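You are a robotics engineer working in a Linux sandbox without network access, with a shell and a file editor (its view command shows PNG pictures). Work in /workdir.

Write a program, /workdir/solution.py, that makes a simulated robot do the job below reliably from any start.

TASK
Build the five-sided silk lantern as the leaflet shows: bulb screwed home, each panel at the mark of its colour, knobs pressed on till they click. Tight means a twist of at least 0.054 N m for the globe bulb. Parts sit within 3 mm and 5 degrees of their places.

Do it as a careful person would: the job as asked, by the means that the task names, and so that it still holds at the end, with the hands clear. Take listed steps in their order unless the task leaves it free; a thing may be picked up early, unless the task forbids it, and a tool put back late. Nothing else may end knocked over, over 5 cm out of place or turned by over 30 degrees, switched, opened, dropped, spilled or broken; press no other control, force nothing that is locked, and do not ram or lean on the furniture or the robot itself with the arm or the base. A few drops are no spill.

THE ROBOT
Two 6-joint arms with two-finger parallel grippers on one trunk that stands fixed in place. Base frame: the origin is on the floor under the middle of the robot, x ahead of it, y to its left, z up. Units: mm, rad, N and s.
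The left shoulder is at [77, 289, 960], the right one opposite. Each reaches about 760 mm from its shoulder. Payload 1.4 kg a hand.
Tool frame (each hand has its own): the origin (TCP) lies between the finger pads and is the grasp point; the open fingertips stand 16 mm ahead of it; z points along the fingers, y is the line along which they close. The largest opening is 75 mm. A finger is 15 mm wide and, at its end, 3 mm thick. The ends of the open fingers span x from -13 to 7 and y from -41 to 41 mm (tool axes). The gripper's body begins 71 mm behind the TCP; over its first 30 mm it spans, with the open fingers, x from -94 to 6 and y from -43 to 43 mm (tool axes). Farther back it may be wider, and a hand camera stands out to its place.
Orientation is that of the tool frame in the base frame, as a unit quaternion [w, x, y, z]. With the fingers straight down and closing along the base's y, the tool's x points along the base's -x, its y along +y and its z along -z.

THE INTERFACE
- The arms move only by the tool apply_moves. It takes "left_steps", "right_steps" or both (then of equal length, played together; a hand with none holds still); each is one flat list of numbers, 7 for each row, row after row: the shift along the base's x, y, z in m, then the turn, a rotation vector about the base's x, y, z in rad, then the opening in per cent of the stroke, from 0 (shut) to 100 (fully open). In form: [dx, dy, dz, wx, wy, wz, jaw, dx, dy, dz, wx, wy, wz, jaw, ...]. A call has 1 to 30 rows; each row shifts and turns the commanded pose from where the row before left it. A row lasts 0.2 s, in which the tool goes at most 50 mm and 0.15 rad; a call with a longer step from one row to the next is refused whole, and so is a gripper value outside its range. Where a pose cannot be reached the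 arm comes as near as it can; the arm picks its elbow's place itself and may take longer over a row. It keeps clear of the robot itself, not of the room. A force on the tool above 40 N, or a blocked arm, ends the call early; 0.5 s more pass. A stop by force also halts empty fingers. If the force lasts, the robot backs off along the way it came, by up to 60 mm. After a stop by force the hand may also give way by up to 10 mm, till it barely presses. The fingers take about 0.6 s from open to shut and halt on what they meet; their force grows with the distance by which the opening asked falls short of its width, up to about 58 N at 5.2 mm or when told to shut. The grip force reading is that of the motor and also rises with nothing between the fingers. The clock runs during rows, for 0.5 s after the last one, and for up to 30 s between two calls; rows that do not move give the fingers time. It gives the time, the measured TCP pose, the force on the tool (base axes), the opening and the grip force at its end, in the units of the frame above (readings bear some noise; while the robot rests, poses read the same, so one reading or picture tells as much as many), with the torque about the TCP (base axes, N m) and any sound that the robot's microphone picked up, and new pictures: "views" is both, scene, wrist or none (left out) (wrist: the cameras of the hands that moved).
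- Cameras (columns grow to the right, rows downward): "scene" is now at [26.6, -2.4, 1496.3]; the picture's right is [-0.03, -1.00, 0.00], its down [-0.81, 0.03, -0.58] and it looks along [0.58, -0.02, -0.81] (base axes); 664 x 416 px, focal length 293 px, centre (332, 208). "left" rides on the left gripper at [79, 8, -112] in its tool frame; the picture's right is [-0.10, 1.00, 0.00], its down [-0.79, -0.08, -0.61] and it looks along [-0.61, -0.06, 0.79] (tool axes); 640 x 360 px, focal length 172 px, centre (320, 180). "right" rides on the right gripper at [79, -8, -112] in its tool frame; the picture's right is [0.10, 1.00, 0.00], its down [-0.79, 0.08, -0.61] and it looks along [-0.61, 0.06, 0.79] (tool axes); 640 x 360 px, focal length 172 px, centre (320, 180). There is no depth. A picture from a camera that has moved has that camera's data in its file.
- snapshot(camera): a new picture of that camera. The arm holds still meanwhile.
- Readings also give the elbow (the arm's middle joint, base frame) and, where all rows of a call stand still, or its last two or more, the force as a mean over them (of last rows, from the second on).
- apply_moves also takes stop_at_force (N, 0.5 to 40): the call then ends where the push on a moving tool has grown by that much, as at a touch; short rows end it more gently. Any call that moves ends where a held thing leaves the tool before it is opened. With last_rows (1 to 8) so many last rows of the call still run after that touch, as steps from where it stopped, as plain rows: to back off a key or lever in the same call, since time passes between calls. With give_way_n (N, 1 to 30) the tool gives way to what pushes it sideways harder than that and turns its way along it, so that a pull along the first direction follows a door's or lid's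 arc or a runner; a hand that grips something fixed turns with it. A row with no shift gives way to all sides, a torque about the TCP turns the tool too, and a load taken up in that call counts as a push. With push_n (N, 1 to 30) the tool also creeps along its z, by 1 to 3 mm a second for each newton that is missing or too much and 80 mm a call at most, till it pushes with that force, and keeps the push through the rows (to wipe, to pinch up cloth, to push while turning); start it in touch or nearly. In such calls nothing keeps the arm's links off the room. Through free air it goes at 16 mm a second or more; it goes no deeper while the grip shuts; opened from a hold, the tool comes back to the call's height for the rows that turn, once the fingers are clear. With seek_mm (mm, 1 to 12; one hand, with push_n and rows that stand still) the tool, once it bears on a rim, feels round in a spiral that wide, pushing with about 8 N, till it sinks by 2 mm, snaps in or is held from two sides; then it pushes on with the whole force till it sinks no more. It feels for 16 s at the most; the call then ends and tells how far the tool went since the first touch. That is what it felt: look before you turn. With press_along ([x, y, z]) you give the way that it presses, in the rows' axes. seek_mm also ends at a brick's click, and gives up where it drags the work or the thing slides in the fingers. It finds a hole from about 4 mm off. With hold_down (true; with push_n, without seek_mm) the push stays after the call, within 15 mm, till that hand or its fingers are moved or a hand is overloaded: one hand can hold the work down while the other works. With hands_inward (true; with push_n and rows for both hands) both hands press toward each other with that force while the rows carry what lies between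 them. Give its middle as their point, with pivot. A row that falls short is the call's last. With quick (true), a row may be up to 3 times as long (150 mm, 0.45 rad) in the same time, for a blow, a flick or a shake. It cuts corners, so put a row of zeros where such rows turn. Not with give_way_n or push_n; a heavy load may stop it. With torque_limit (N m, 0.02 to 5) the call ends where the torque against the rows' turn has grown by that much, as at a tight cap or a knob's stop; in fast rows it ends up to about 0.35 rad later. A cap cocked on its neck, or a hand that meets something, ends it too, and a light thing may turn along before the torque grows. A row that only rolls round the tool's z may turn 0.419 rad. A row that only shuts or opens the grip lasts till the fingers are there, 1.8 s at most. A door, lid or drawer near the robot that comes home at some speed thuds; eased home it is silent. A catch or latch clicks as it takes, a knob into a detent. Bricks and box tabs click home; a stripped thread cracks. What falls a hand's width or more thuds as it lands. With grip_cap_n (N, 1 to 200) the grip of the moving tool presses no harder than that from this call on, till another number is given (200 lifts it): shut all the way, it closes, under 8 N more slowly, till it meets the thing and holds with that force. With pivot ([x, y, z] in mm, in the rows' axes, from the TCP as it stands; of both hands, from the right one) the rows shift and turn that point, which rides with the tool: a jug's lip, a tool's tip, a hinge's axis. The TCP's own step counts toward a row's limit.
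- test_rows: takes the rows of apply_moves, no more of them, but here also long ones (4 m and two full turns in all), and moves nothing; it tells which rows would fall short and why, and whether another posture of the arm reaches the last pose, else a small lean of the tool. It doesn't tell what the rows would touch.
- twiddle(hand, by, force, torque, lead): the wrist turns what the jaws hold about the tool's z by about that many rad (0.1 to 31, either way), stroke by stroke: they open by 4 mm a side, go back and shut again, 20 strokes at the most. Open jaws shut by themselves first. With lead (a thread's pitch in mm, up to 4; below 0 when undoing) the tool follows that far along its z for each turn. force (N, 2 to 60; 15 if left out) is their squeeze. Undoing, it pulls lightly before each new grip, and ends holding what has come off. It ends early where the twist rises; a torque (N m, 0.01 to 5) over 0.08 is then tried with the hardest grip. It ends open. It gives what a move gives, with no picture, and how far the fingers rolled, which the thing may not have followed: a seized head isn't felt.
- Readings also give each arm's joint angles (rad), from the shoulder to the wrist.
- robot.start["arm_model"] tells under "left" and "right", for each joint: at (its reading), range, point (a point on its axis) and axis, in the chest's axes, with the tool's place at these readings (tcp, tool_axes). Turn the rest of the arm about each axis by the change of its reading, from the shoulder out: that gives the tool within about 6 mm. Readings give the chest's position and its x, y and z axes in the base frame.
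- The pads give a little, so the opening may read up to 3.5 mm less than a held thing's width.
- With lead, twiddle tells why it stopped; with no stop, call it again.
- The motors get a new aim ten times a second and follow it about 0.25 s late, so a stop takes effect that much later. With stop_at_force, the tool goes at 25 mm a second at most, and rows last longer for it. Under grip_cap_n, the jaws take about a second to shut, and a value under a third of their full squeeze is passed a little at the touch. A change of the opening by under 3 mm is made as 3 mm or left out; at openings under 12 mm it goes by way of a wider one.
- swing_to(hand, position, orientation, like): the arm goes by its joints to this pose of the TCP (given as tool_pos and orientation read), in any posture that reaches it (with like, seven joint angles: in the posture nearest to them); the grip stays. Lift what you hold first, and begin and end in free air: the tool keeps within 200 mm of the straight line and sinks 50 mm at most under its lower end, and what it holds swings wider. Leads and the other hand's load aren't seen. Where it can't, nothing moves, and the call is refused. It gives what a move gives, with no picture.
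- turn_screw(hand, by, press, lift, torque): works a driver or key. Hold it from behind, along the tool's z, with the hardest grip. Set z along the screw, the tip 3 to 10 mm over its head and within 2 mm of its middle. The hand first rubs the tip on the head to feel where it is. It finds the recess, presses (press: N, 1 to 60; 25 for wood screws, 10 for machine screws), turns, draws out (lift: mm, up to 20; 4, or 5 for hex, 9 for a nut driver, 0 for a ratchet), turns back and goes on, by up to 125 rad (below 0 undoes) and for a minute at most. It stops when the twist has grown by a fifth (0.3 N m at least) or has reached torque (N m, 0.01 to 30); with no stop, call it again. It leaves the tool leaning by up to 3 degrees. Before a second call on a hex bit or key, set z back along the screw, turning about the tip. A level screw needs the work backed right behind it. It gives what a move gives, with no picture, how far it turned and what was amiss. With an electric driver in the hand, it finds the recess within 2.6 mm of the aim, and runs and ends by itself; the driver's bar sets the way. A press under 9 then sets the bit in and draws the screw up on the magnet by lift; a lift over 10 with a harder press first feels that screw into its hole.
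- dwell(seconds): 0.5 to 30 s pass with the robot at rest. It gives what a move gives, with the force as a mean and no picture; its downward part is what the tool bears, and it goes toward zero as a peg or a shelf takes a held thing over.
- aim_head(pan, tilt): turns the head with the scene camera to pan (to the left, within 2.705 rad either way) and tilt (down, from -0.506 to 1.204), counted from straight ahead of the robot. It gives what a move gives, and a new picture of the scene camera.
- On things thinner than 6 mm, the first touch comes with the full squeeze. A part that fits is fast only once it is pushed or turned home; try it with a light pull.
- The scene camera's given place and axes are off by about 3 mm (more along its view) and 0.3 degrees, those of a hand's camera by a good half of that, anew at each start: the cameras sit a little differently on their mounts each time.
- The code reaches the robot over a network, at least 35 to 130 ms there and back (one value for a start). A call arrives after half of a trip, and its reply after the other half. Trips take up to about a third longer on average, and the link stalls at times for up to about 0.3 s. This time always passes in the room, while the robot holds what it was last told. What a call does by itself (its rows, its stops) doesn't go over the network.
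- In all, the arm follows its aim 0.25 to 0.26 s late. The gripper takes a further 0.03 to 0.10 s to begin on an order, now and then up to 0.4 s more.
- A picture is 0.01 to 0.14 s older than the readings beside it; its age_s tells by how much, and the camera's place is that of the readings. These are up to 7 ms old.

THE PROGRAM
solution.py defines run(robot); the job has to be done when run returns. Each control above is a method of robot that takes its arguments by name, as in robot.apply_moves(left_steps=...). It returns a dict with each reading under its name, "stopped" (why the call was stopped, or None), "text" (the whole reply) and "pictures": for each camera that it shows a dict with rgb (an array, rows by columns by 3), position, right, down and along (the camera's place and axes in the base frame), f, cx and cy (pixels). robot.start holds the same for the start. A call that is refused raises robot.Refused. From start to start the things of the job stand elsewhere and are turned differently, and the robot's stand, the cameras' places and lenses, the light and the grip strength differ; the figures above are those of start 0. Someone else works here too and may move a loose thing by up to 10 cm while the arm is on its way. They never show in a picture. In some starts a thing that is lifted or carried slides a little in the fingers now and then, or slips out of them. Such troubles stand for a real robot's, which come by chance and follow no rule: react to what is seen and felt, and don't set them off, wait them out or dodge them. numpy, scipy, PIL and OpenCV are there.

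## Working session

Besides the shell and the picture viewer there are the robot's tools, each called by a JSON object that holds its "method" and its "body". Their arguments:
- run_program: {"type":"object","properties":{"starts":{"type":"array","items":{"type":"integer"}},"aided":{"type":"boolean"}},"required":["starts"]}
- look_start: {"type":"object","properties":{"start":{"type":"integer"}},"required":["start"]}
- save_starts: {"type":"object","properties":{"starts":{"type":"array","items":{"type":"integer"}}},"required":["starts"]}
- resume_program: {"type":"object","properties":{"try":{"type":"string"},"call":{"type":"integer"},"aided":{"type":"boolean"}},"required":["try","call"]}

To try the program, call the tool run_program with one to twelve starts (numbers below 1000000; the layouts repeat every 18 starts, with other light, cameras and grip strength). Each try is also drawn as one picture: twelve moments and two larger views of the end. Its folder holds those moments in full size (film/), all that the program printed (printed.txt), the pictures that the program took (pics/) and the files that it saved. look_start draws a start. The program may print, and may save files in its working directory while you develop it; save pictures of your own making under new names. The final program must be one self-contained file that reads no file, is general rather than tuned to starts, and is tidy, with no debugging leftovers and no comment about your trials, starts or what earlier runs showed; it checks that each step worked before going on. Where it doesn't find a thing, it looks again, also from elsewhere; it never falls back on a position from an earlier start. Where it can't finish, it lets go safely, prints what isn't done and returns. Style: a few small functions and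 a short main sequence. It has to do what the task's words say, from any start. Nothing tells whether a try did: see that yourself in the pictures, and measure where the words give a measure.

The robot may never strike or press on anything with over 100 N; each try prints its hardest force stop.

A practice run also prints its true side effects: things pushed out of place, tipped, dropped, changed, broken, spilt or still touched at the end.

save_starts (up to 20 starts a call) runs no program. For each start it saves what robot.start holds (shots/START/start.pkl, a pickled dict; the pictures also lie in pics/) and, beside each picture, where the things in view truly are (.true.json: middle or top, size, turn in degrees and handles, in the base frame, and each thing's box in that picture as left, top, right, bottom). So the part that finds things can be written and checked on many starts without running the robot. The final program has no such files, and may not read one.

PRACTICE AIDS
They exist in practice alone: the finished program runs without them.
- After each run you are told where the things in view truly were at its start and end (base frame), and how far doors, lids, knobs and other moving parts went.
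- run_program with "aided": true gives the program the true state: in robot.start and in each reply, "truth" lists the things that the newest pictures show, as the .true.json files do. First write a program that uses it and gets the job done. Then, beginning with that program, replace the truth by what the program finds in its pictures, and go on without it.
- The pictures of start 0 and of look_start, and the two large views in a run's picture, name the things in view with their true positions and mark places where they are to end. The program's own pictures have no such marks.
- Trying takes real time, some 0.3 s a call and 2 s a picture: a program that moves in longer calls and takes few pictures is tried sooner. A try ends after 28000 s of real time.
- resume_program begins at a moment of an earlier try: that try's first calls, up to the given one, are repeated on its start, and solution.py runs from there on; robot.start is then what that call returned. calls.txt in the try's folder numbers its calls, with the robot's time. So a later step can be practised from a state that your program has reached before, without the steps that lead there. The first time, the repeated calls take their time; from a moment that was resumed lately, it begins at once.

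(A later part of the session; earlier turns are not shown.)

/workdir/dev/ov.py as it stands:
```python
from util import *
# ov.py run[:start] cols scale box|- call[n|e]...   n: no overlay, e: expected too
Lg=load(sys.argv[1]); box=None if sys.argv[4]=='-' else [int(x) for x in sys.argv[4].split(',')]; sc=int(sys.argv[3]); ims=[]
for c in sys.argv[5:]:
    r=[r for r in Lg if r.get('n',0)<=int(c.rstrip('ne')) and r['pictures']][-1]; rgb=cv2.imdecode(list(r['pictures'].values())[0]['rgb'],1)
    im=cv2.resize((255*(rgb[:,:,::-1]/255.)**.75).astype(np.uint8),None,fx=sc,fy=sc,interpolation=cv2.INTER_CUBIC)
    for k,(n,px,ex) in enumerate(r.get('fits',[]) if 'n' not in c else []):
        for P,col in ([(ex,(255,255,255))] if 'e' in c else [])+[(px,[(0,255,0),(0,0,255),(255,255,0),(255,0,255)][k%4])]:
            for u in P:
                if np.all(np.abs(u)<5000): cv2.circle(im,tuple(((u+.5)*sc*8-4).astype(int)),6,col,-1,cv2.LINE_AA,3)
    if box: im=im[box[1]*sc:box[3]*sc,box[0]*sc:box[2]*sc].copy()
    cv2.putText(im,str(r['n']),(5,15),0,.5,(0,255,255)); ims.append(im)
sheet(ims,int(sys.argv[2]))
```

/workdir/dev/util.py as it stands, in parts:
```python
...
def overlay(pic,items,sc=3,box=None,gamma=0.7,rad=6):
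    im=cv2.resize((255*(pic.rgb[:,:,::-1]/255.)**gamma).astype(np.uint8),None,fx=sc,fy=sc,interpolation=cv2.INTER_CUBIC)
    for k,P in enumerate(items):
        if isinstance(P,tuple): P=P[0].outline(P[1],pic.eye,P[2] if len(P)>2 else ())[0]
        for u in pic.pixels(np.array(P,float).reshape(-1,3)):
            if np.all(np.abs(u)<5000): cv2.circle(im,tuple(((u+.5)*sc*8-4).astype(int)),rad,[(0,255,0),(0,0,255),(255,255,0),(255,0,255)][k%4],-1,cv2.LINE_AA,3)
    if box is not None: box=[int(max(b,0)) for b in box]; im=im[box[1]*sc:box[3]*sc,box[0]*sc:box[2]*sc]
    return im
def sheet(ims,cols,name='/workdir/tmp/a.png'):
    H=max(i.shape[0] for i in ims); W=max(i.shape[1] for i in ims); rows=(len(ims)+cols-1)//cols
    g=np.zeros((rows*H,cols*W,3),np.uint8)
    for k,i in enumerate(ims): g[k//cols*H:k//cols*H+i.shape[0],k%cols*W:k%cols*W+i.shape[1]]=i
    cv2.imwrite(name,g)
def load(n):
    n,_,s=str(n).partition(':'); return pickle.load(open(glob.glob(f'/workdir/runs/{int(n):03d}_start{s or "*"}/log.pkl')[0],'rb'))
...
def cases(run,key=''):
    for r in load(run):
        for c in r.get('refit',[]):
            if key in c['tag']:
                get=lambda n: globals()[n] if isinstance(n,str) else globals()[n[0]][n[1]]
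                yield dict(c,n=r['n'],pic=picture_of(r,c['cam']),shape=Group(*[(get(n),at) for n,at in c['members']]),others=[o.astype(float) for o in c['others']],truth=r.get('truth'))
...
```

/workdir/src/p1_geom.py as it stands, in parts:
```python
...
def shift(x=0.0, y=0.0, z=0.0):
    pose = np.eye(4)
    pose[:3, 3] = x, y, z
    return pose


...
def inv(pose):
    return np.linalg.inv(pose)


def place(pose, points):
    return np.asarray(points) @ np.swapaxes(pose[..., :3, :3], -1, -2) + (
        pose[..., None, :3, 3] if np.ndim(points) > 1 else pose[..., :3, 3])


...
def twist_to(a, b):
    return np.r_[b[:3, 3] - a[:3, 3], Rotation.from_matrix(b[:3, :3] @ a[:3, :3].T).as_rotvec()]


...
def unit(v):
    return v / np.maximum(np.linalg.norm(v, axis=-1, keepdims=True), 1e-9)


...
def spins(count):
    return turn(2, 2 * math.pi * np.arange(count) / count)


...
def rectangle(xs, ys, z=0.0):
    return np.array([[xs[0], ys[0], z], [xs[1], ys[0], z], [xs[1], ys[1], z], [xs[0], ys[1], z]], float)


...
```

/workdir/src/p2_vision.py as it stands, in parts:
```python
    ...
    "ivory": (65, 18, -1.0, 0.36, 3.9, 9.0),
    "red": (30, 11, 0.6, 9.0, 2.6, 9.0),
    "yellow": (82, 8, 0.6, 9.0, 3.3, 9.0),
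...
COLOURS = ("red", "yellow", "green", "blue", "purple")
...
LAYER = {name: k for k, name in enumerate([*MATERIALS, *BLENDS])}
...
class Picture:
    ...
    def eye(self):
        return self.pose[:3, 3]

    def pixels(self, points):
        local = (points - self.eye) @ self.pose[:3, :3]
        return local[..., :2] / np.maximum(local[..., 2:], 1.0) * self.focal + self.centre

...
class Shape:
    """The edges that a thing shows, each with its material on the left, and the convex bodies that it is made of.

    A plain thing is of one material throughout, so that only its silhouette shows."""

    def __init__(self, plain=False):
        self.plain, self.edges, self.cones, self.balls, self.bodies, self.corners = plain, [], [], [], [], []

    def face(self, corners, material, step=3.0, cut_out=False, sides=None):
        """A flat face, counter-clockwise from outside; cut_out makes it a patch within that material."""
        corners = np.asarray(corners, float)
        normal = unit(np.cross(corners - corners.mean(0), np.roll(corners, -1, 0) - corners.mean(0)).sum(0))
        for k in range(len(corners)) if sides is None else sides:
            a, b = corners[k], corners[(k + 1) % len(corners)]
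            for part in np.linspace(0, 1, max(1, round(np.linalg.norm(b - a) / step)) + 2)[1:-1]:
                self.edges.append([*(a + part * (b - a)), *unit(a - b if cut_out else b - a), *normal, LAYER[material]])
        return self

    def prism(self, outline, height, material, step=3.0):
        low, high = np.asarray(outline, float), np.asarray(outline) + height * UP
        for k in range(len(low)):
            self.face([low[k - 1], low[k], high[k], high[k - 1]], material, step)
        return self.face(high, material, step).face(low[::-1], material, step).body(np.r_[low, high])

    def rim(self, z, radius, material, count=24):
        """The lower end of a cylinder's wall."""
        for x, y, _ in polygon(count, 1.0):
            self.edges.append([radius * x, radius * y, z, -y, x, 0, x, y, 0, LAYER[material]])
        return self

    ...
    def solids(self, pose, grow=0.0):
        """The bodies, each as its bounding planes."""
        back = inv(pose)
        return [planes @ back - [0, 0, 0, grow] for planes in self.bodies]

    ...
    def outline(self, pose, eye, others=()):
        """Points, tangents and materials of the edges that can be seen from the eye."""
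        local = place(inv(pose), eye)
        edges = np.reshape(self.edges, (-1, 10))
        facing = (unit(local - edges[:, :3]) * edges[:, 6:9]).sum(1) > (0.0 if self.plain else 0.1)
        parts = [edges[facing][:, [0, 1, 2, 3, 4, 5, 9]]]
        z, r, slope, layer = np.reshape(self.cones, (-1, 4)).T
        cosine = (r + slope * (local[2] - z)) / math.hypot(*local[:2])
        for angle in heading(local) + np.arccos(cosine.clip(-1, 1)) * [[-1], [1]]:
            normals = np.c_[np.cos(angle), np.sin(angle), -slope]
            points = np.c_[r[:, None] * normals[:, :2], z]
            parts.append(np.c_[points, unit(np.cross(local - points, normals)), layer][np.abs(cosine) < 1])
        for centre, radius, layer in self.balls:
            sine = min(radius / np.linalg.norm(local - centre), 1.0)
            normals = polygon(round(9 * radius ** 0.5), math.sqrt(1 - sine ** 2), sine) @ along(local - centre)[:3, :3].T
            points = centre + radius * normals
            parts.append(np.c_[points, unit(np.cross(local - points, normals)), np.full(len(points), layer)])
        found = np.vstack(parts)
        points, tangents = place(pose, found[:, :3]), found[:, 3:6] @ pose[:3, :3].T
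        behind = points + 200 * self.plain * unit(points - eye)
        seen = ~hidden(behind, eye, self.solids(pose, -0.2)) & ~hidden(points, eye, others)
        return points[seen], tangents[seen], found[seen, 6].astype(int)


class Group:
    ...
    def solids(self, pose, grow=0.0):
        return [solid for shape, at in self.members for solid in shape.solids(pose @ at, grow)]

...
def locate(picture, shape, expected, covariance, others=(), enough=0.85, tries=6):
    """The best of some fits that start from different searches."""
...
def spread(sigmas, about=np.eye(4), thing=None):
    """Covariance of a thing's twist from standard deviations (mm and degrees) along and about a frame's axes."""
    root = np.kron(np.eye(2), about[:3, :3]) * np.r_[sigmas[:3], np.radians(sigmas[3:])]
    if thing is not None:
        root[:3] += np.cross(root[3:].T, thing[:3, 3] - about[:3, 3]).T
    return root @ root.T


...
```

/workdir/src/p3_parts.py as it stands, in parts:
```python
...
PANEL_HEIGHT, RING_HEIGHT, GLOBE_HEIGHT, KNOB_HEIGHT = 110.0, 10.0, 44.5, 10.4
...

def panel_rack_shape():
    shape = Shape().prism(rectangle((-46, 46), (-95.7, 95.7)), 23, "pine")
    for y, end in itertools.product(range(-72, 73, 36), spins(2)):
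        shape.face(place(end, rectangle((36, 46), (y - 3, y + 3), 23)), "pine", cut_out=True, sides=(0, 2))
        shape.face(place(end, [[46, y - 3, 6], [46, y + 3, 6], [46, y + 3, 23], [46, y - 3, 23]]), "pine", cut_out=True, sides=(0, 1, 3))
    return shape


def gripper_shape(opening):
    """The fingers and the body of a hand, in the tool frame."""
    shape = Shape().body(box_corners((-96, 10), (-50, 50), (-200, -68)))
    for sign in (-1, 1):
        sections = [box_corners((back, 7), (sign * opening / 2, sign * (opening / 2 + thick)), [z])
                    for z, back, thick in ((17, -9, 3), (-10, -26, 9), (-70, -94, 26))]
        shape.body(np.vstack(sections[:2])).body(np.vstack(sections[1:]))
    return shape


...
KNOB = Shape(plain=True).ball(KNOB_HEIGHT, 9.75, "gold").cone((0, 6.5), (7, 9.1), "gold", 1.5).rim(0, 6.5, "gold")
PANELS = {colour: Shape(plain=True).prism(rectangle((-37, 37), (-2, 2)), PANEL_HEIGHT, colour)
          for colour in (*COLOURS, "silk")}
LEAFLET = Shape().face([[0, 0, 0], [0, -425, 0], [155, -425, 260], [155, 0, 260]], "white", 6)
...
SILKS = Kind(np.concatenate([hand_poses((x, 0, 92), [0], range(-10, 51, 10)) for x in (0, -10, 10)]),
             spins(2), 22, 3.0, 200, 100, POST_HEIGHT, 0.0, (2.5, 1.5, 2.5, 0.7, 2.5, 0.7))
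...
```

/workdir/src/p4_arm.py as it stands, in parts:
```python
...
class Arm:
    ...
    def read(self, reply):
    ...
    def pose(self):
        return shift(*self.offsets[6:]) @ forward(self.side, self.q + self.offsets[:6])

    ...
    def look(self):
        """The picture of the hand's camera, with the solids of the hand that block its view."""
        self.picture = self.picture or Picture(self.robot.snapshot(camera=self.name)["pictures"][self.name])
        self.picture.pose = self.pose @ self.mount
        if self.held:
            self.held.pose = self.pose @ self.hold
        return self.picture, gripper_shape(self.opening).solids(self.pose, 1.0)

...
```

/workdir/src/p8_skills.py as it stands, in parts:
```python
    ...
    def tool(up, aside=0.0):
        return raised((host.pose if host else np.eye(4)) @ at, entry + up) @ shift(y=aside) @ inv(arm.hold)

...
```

{"method": "resume_program", "body": {"try": "029_start1", "call": 298, "aided": true}}

```text
start 1: the program ran to its end; ended at 534 s after 14 calls; force stops 0; side effects: ln panel2 is still touched; picture: runs/030_start1/film.png
truly, at the start (base frame, mm): lantern base middle [378.0, -112.0, 770.0], turned 84.0 degrees; grooved post middle [456.0, -280.0, 816.0], turned 172.0 degrees; blue silk panel middle [306.0, -347.0, 801.0], turned 12.0 degrees; grooved post middle [449.0, -324.0, 816.0], turned 172.0 degrees; red silk panel middle [322.0, -422.0, 801.0], turned 12.0 degrees; grooved post middle [442.0, -369.0, 816.0], turned 172.0 degrees; yellow silk panel middle [299.0, -316.0, 801.0], turned 12.0 degrees; grooved post middle [436.0, -413.0, 816.0], turned 172.0 degrees; green silk panel middle [314.0, -387.0, 801.0], turned 12.0 degrees; grooved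 post middle [429.0, -458.0, 816.0], turned 172.0 degrees; purple silk panel middle [329.0, -453.0, 801.0], turned 12.0 degrees; five-sided crown ring middle [386.0, 137.0, 745.0], turned -102.0 degrees; globe bulb middle [391.0, 316.0, 756.0], turned 115.0 degrees; brass ball knob middle [189.0, -122.0, 750.0], turned -76.0 degrees; brass ball knob middle [241.0, 152.0, 750.0], turned -52.0 degrees; brass ball knob middle [236.0, 61.0, 750.0], turned -118.0 degrees
truly, at the end (base frame, mm): lantern base middle [360.0, -108.0, 770.0], turned 72.0 degrees; grooved post middle [438.0, -89.0, 832.0], turned 18.0 degrees; blue silk panel middle [306.0, -347.0, 801.0], turned 12.0 degrees; grooved post middle [369.0, -39.0, 832.0], turned 90.0 degrees; red silk panel middle [322.0, -422.0, 801.0], turned 12.0 degrees; grooved post middle [412.0, -169.0, 832.0], turned -54.0 degrees; yellow silk panel middle [403.0, -125.0, 955.0], turned 73.0 degrees; grooved post middle [231.0, -178.0, 752.0], turned 16.0 degrees; green silk panel middle [314.0, -387.0, 801.0], turned 12.0 degrees; grooved post middle [381.0, -219.0, 752.0], turned 87.0 degrees; five-sided crown ring middle [386.0, 137.0, 745.0], turned -102.0 degrees; globe bulb middle [370.0, -111.0, 818.0], turned 78.0 degrees; brass ball knob middle [188.0, -122.0, 750.0], turned -78.0 degrees; brass ball knob middle [241.0, 152.0, 750.0], turned -52.0 degrees; brass ball knob middle [236.0, 61.0, 750.0], turned -118.0 degrees; brass ball knob middle [229.0, 208.0, 750.0], turned -18.0 degrees
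312 SETBACK the base is not where it was ['set_panel', 'bring', 'put', 'sight']
```

```bash
cat /workdir/runs/030_start1/say.txt | cut -c1-200 | head -90
```

```text
298 TAKE yellow panel right cost 0.6 lean 20 20 [297.4 -323.2 746.9]
300     r see panel rack 300/0.84 [2.6 4.8 -2.0 -0.1 1.0 1.2] 
300     r see yellow panel 62/0.70 [-3.9 -1.8 -0.3 2.1 0.5 1.2] 
306     r see yellow panel 65/0.71 [-1.3 0.5 -0.8 0.3 0.2 -0.4] 
308   gripped 3.0 [-1.9 0.0 -0.7 0.0 -0.6 0.0] F [-0.0 -0.5 1.1]
310     r held yellow panel 55/0.75 [-14.0 0.7 0.6 -0.6 -5.2 -0.0] 
312     r held yellow panel 58/0.78 [-0.8 0.2 1.1 -0.1 -1.2 0.3] 
312     r see base 448/0.49 [5.0 5.1 5.0 1.0 -1.2 -0.5] BAD
312 SETBACK the base is not where it was ['set_panel', 'bring', 'put', 'sight']
```

```bash
cd /workdir/dev && python ov.py 30 2 2 120,0,520,260 300 310e 312 312n; python - <<'E'
from util import *
L=load(30)
for r in L:
    if r.get('truth'): print(r['n'],[t['centre'] for t in r['truth'] if 'post' in t['name']])
E
```

```text
298 [[438.0, -89.0, 832.0], [369.0, -39.0, 832.0], [412.0, -169.0, 832.0], [231.0, -178.0, 752.0], [381.0, -219.0, 752.0]]
299 [[438.0, -89.0, 832.0], [369.0, -39.0, 832.0], [412.0, -169.0, 832.0], [231.0, -178.0, 752.0], [381.0, -219.0, 752.0]]
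300 [[438.0, -89.0, 832.0], [369.0, -39.0, 832.0], [412.0, -169.0, 832.0], [231.0, -178.0, 752.0], [381.0, -219.0, 752.0]]
301 [[438.0, -89.0, 832.0], [369.0, -39.0, 832.0], [412.0, -169.0, 832.0], [231.0, -178.0, 752.0], [381.0, -219.0, 752.0]]
302 [[438.0, -89.0, 832.0], [369.0, -39.0, 832.0], [412.0, -169.0, 832.0], [231.0, -178.0, 752.0], [381.0, -219.0, 752.0]]
303 [[438.0, -89.0, 832.0], [369.0, -39.0, 832.0], [412.0, -169.0, 832.0], [231.0, -178.0, 752.0], [381.0, -219.0, 752.0]]
304 [[438.0, -89.0, 832.0], [369.0, -39.0, 832.0], [412.0, -169.0, 832.0], [231.0, -178.0, 752.0], [381.0, -219.0, 752.0]]
305 [[438.0, -89.0, 832.0], [369.0, -39.0, 832.0], [412.0, -169.0, 832.0], [231.0, -178.0, 752.0], [381.0, -219.0, 752.0]]
306 [[438.0, -89.0, 832.0], [369.0, -39.0, 832.0], [412.0, -169.0, 832.0], [231.0, -178.0, 752.0], [381.0, -219.0, 752.0]]
307 [[438.0, -89.0, 832.0], [369.0, -39.0, 832.0], [412.0, -169.0, 832.0], [231.0, -178.0, 752.0], [381.0, -219.0, 752.0]]
308 [[438.0, -89.0, 832.0], [369.0, -39.0, 832.0], [412.0, -169.0, 832.0], [231.0, -178.0, 752.0], [381.0, -219.0, 752.0]]
309 [[438.0, -89.0, 832.0], [369.0, -39.0, 832.0], [412.0, -169.0, 832.0], [231.0, -178.0, 752.0], [381.0, -219.0, 752.0]]
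310 [[438.0, -89.0, 832.0], [369.0, -39.0, 832.0], [412.0, -169.0, 832.0], [231.0, -178.0, 752.0], [381.0, -219.0, 752.0]]
311 [[438.0, -89.0, 832.0], [369.0, -39.0, 832.0], [412.0, -169.0, 832.0], [231.0, -178.0, 752.0], [381.0, -219.0, 752.0]]
312 [[438.0, -89.0, 832.0], [369.0, -39.0, 832.0], [412.0, -169.0, 832.0], [231.0, -178.0, 752.0], [381.0, -219.0, 752.0]]
```

View /workdir/runs/030_start1/film.png

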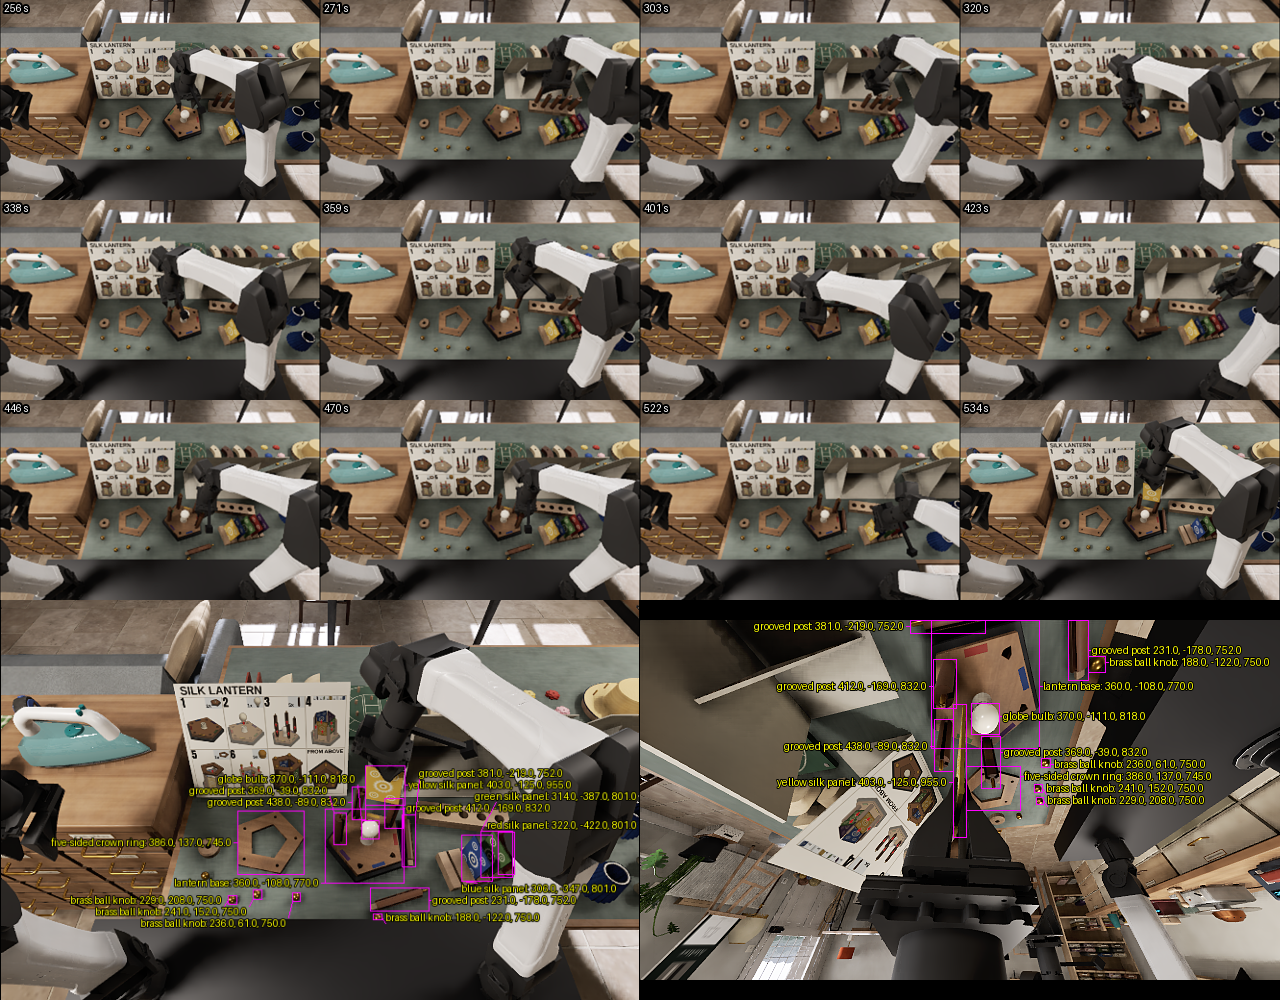

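```bash
cd /workdir/dev && python ov.py 30 6 4 280,60,360,260 306 306n 310e 310n 312e 312n; python - <<'E'
import pickle
L=pickle.load(open('/workdir/runs/030_start1/log.pkl','rb'))
for r in L:
    if r.get('truth') and r['n'] in (306,310,312): print(r['n'],[t for t in r['truth'] if 'yellow' in t['name']],r.get('cam'))
E
```

```text
306 [{'name': 'yellow silk panel', 'centre': [299.0, -316.0, 801.0], 'size': [74.0, 4.0, 110.0], 'yaw': 12.0, 'tilt': 3, 'foot_top_z': [746.0, 856.0]}] [[-3.28873375e-01  5.10340068e-01  7.94603875e-01  1.74372821e+02]
 [ 9.44330803e-01  1.69664962e-01  2.81874324e-01 -3.67282069e+02]
 [ 9.03532538e-03  8.43069876e-01 -5.37728135e-01  9.43843707e+02]
 [ 0.00000000e+00  0.00000000e+00  0.00000000e+00  1.00000000e+00]]
310 [{'name': 'yellow silk panel', 'centre': [301.0, -315.0, 904.0], 'size': [74.0, 4.0, 110.0], 'yaw': 13.0, 'tilt': 3, 'foot_top_z': [848.0, 959.0]}] [[-3.18288846e-01  5.06448824e-01  8.01374943e-01  1.84235558e+02]
 [ 9.47940191e-01  1.61042111e-01  2.74726835e-01 -3.62460791e+02]
 [ 1.00799702e-02  8.47098003e-01 -5.31341103e-01  1.01841838e+03]
 [ 0.00000000e+00  0.00000000e+00  0.00000000e+00  1.00000000e+00]]
312 [{'name': 'yellow silk panel', 'centre': [404.0, -125.0, 955.0], 'size': [74.0, 4.0, 110.0], 'yaw': 73.0, 'tilt': 6, 'foot_top_z': [896.0, 1014.0]}] [[-9.79793706e-01  1.08350086e-01  1.68120650e-01  3.78380553e+02]
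 [ 1.98984490e-01  6.13091898e-01  7.64541364e-01 -2.40321012e+02]
 [-2.02352855e-02  7.82546218e-01 -6.22263569e-01  1.08746867e+03]
 [ 0.00000000e+00  0.00000000e+00  0.00000000e+00  1.00000000e+00]]
```

View /workdir/tmp/a.png

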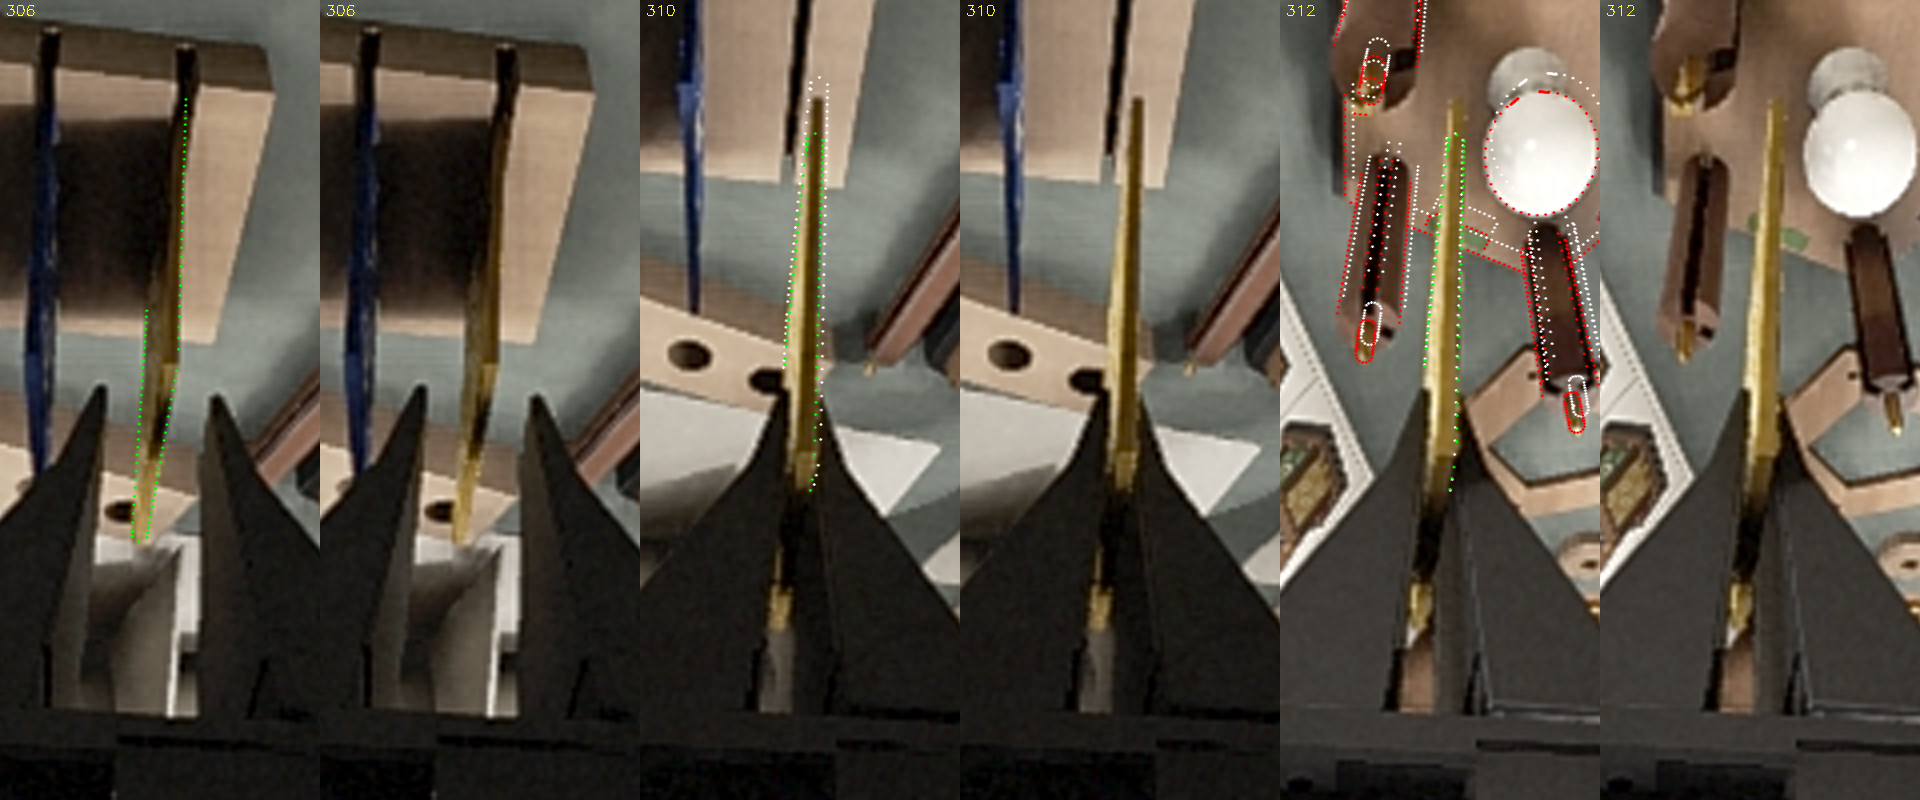

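```bash
cd /workdir && python - <<'E'
p='src/p2_vision.py'; s=open(p).read()
s=s.replace('''    A plain thing is of one material throughout, so that only its silhouette shows."""''','''    A plain thing is of one material throughout, so that only its silhouette shows, and the faces marked as creased."""''')
s=s.replace("def face(self, corners, material, step=3.0, cut_out=False, sides=None):","def face(self, corners, material, step=3.0, cut_out=False, sides=None, creased=False):")
s=s.replace("""                self.edges.append([*(a + part * (b - a)), *unit(a - b if cut_out else b - a), *normal, LAYER[material]])""",
"""                self.edges.append([*(a + part * (b - a)), *unit(a - b if cut_out else b - a), LAYER[material],
                                   self.plain and not creased, *normal])""")
s=s.replace("[radius * x, radius * y, z, -y, x, 0, x, y, 0, LAYER[material]]","[radius * x, radius * y, z, -y, x, 0, LAYER[material], self.plain, x, y, 0]")
s=s.replace("""        edges = np.reshape(self.edges, (-1, 10))
        facing = (unit(local - edges[:, :3]) * edges[:, 6:9]).sum(1) > (0.0 if self.plain else 0.1)
        parts = [edges[facing][:, [0, 1, 2, 3, 4, 5, 9]]]
""","""        edges, parts = np.reshape(self.edges, (-1, 11)), [np.zeros((0, 7))]
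        edges = edges[(unit(local - edges[:, :3]) * edges[:, 8:]).sum(1) > 0.1 * (1 - edges[:, 7]), :8]
""")
s=s.replace("""        found = np.vstack(parts)
""","""        found = np.r_[edges, np.insert(np.vstack(parts), 7, self.plain, 1)]
""").replace("points + 200 * self.plain * unit(points - eye)","points + 200 * found[:, 7:] * unit(points - eye)")
open(p,'w').write(s)
p='src/p3_parts.py'; s=open(p).read()
s=s.replace('''def panel_rack_shape''','''def panel_shape(colour):
    """Seen edge on, as by the hand that holds it, only its corners tell how it sits; so these weigh more."""
    shape = Shape(plain=True).prism(rectangle((-37, 37), (-2, 2)), PANEL_HEIGHT, colour, 5)
    for end in spins(2):
        strip = [[37, -1, 0], [37, 1, 0], [37, 1, PANEL_HEIGHT], [37, -1, PANEL_HEIGHT]]
        shape.face(place(end, strip), colour, 0.25, sides=(0, 2), creased=True)
    return shape.face(rectangle((-37, 37), (-1, 1), PANEL_HEIGHT), colour, 0.25, sides=(1, 3))


def panel_rack_shape''')
s=s.replace('''PANELS = {colour: Shape(plain=True).prism(rectangle((-37, 37), (-2, 2)), PANEL_HEIGHT, colour)
          for colour in (*COLOURS, "silk")}''','''PANELS = {colour: panel_shape(colour) for colour in (*COLOURS, "silk")}''')
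open(p,'w').write(s)
p='src/p4_arm.py'; s=open(p).read()
s=s.replace("gripper_shape(self.opening).solids(self.pose, 1.0)","gripper_shape(self.opening + 4).solids(self.pose, 1.0)")
open(p,'w').write(s)
E
cd dev; cat > a48.py <<'E'
from util import *
ims=[]; L=load(30); mount=None
for c in cases(30,'yellow'):
    pic=c['pic']; S=PANELS['yellow']; oth=c['others']; E=c['E']
    if 'held' in c['tag']:
        R=np.array([[0.0979,-0.7871,-0.609],[0.9952,0.0775,0.0599],[0,-0.6119,0.7909]]); M=shift(78.5,-7.09,-111.7); M[:3,:3]=R; tool=pic.pose@inv(M)
        oth=gripper_shape(7).solids(tool,1.0)+oth[5:]
        if c['n']==310: H=inv(tool)@E
        E=tool@H; cov=spread(SILKS.slip,tool,E)
    else: cov=c['cov']
    f=locate(pic,S,E,cov,oth); R6=np.kron(np.eye(2),E[:3,:3])
    print(c['n'],f.count,round(f.share,2),twist_to(np.eye(4),inv(E)@f.pose)*[1,1,1,57,57,57],np.sqrt(np.diag(R6.T@f.covariance@R6))*[1,1,1,57,57,57])
    u=pic.pixels(f.pose[:3,3])[0]; ims.append(overlay(pic,[(S,f.pose,oth)],5,(u-40,60,u+40,240),rad=7))
sheet(ims,5)
E
python a48.py
```

```text
300 51 0.73 [-4.68 -1.06 -0.25  2.15 -0.02  1.33] [0.71 0.47 0.39 0.26 0.2  0.21]
306 56 0.79 [-0.43  0.77 -1.01  0.31  0.35 -0.39] [0.92 0.35 0.49 0.22 0.23 0.16]
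310 49 0.64 [2.78 0.43 3.27 0.54 0.66 0.64] [0.67 0.19 1.67 0.16 0.69 0.2 ]
312 58 0.75 [ 5.25  0.58  0.97  0.45 -2.09  0.65] [0.76 0.17 1.75 0.15 0.61 0.21]
```

View /workdir/tmp/a.png

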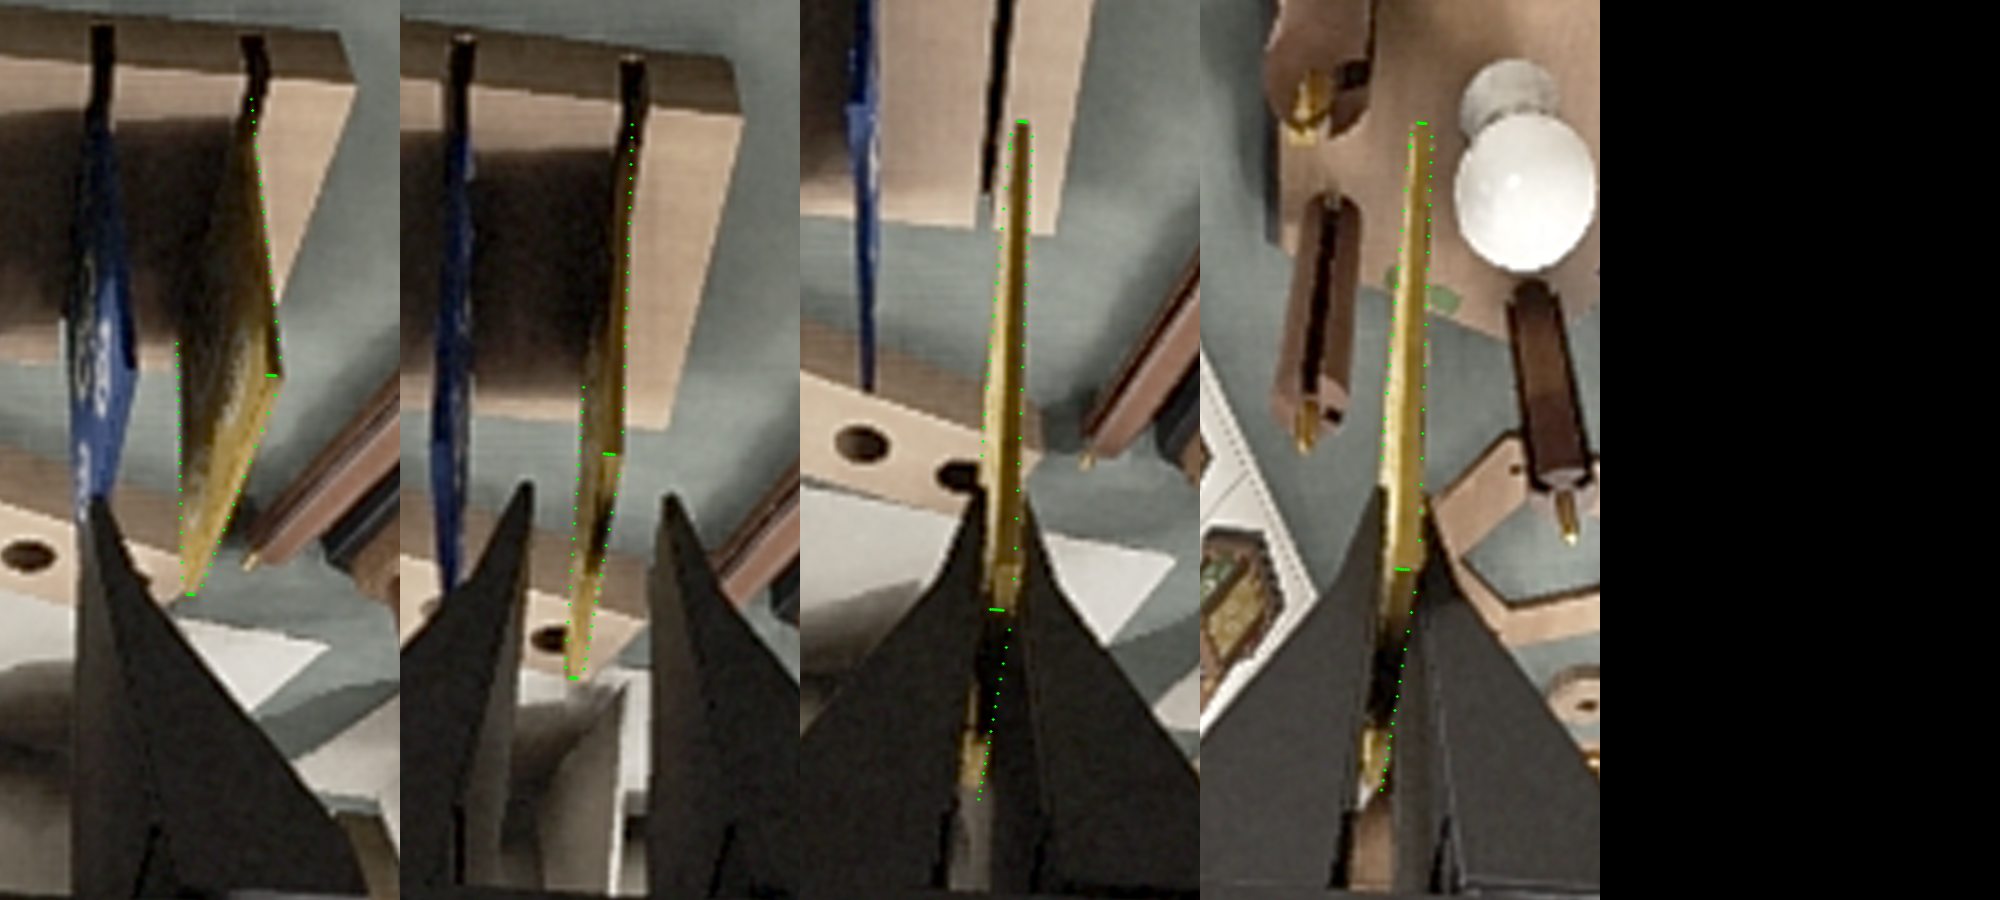

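```bash
cd /workdir && python - <<'E'
p='src/p2_vision.py'; s=open(p).read()
s=s.replace('so that only its silhouette shows, and the faces marked as creased."""','so that only its silhouette shows, and edges of "crease"."""')
s=s.replace(", sides=None, creased=False):",", sides=None):").replace("self.plain and not creased, *normal","self.plain and material != \"crease\", *normal")
s=s.replace('''    "red": (30''','''    "crease": (0, 999, -1.0, 9.0, 0.0, 9.0),
    "red": (30''')
open(p,'w').write(s)
p='src/p3_parts.py'; s=open(p).read()
s=s.replace('''        strip = [[37, -1, 0], [37, 1, 0], [37, 1, PANEL_HEIGHT], [37, -1, PANEL_HEIGHT]]
        shape.face(place(end, strip), colour, 0.25, sides=(0, 2), creased=True)
''','''        strip = place(end, [[37, -1, 0], [37, 1, 0], [37, 1, PANEL_HEIGHT], [37, -1, PANEL_HEIGHT]])
        shape.face(strip, colour, 0.25, sides=[0]).face(strip, "crease", 0.4, sides=[2])
''')
s=s.replace('''(sign * opening / 2, sign * (opening / 2 + thick)), [z])
                    for z, back, thick in ((17, -9, 3), (-10, -26, 9), (-70, -94, 26))]''','''sign * (opening / 2 + np.array(faces)), [z])
                    for z, back, faces in ((17, -9, (1, 3)), (-10, -26, (2, 9)), (-70, -94, (6, 26)))]''')
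open(p,'w').write(s)
p='src/p4_arm.py'; s=open(p).read()
s=s.replace("gripper_shape(self.opening + 4).solids(self.pose, 1.0)","gripper_shape(self.opening + 1).solids(self.pose, 1.0)")
open(p,'w').write(s)
E
cd dev; sed -i 's/gripper_shape(7)/gripper_shape(4)/' a48.py; python a48.py
```

```text
300 52 0.78 [-4.69 -1.09 -0.24  2.15 -0.03  1.33] [0.71 0.47 0.39 0.26 0.2  0.21]
306 53 0.78 [-0.47  0.76 -1.    0.3   0.34 -0.38] [0.93 0.35 0.5  0.22 0.23 0.16]
310 60 0.65 [ 6.2   0.54 -2.    0.34 -1.31  0.84] [0.24 0.18 0.23 0.13 0.14 0.17]
312 63 0.69 [ 7.34  0.66 -2.48  0.28 -2.86  0.71] [0.27 0.16 0.31 0.11 0.23 0.18]
```

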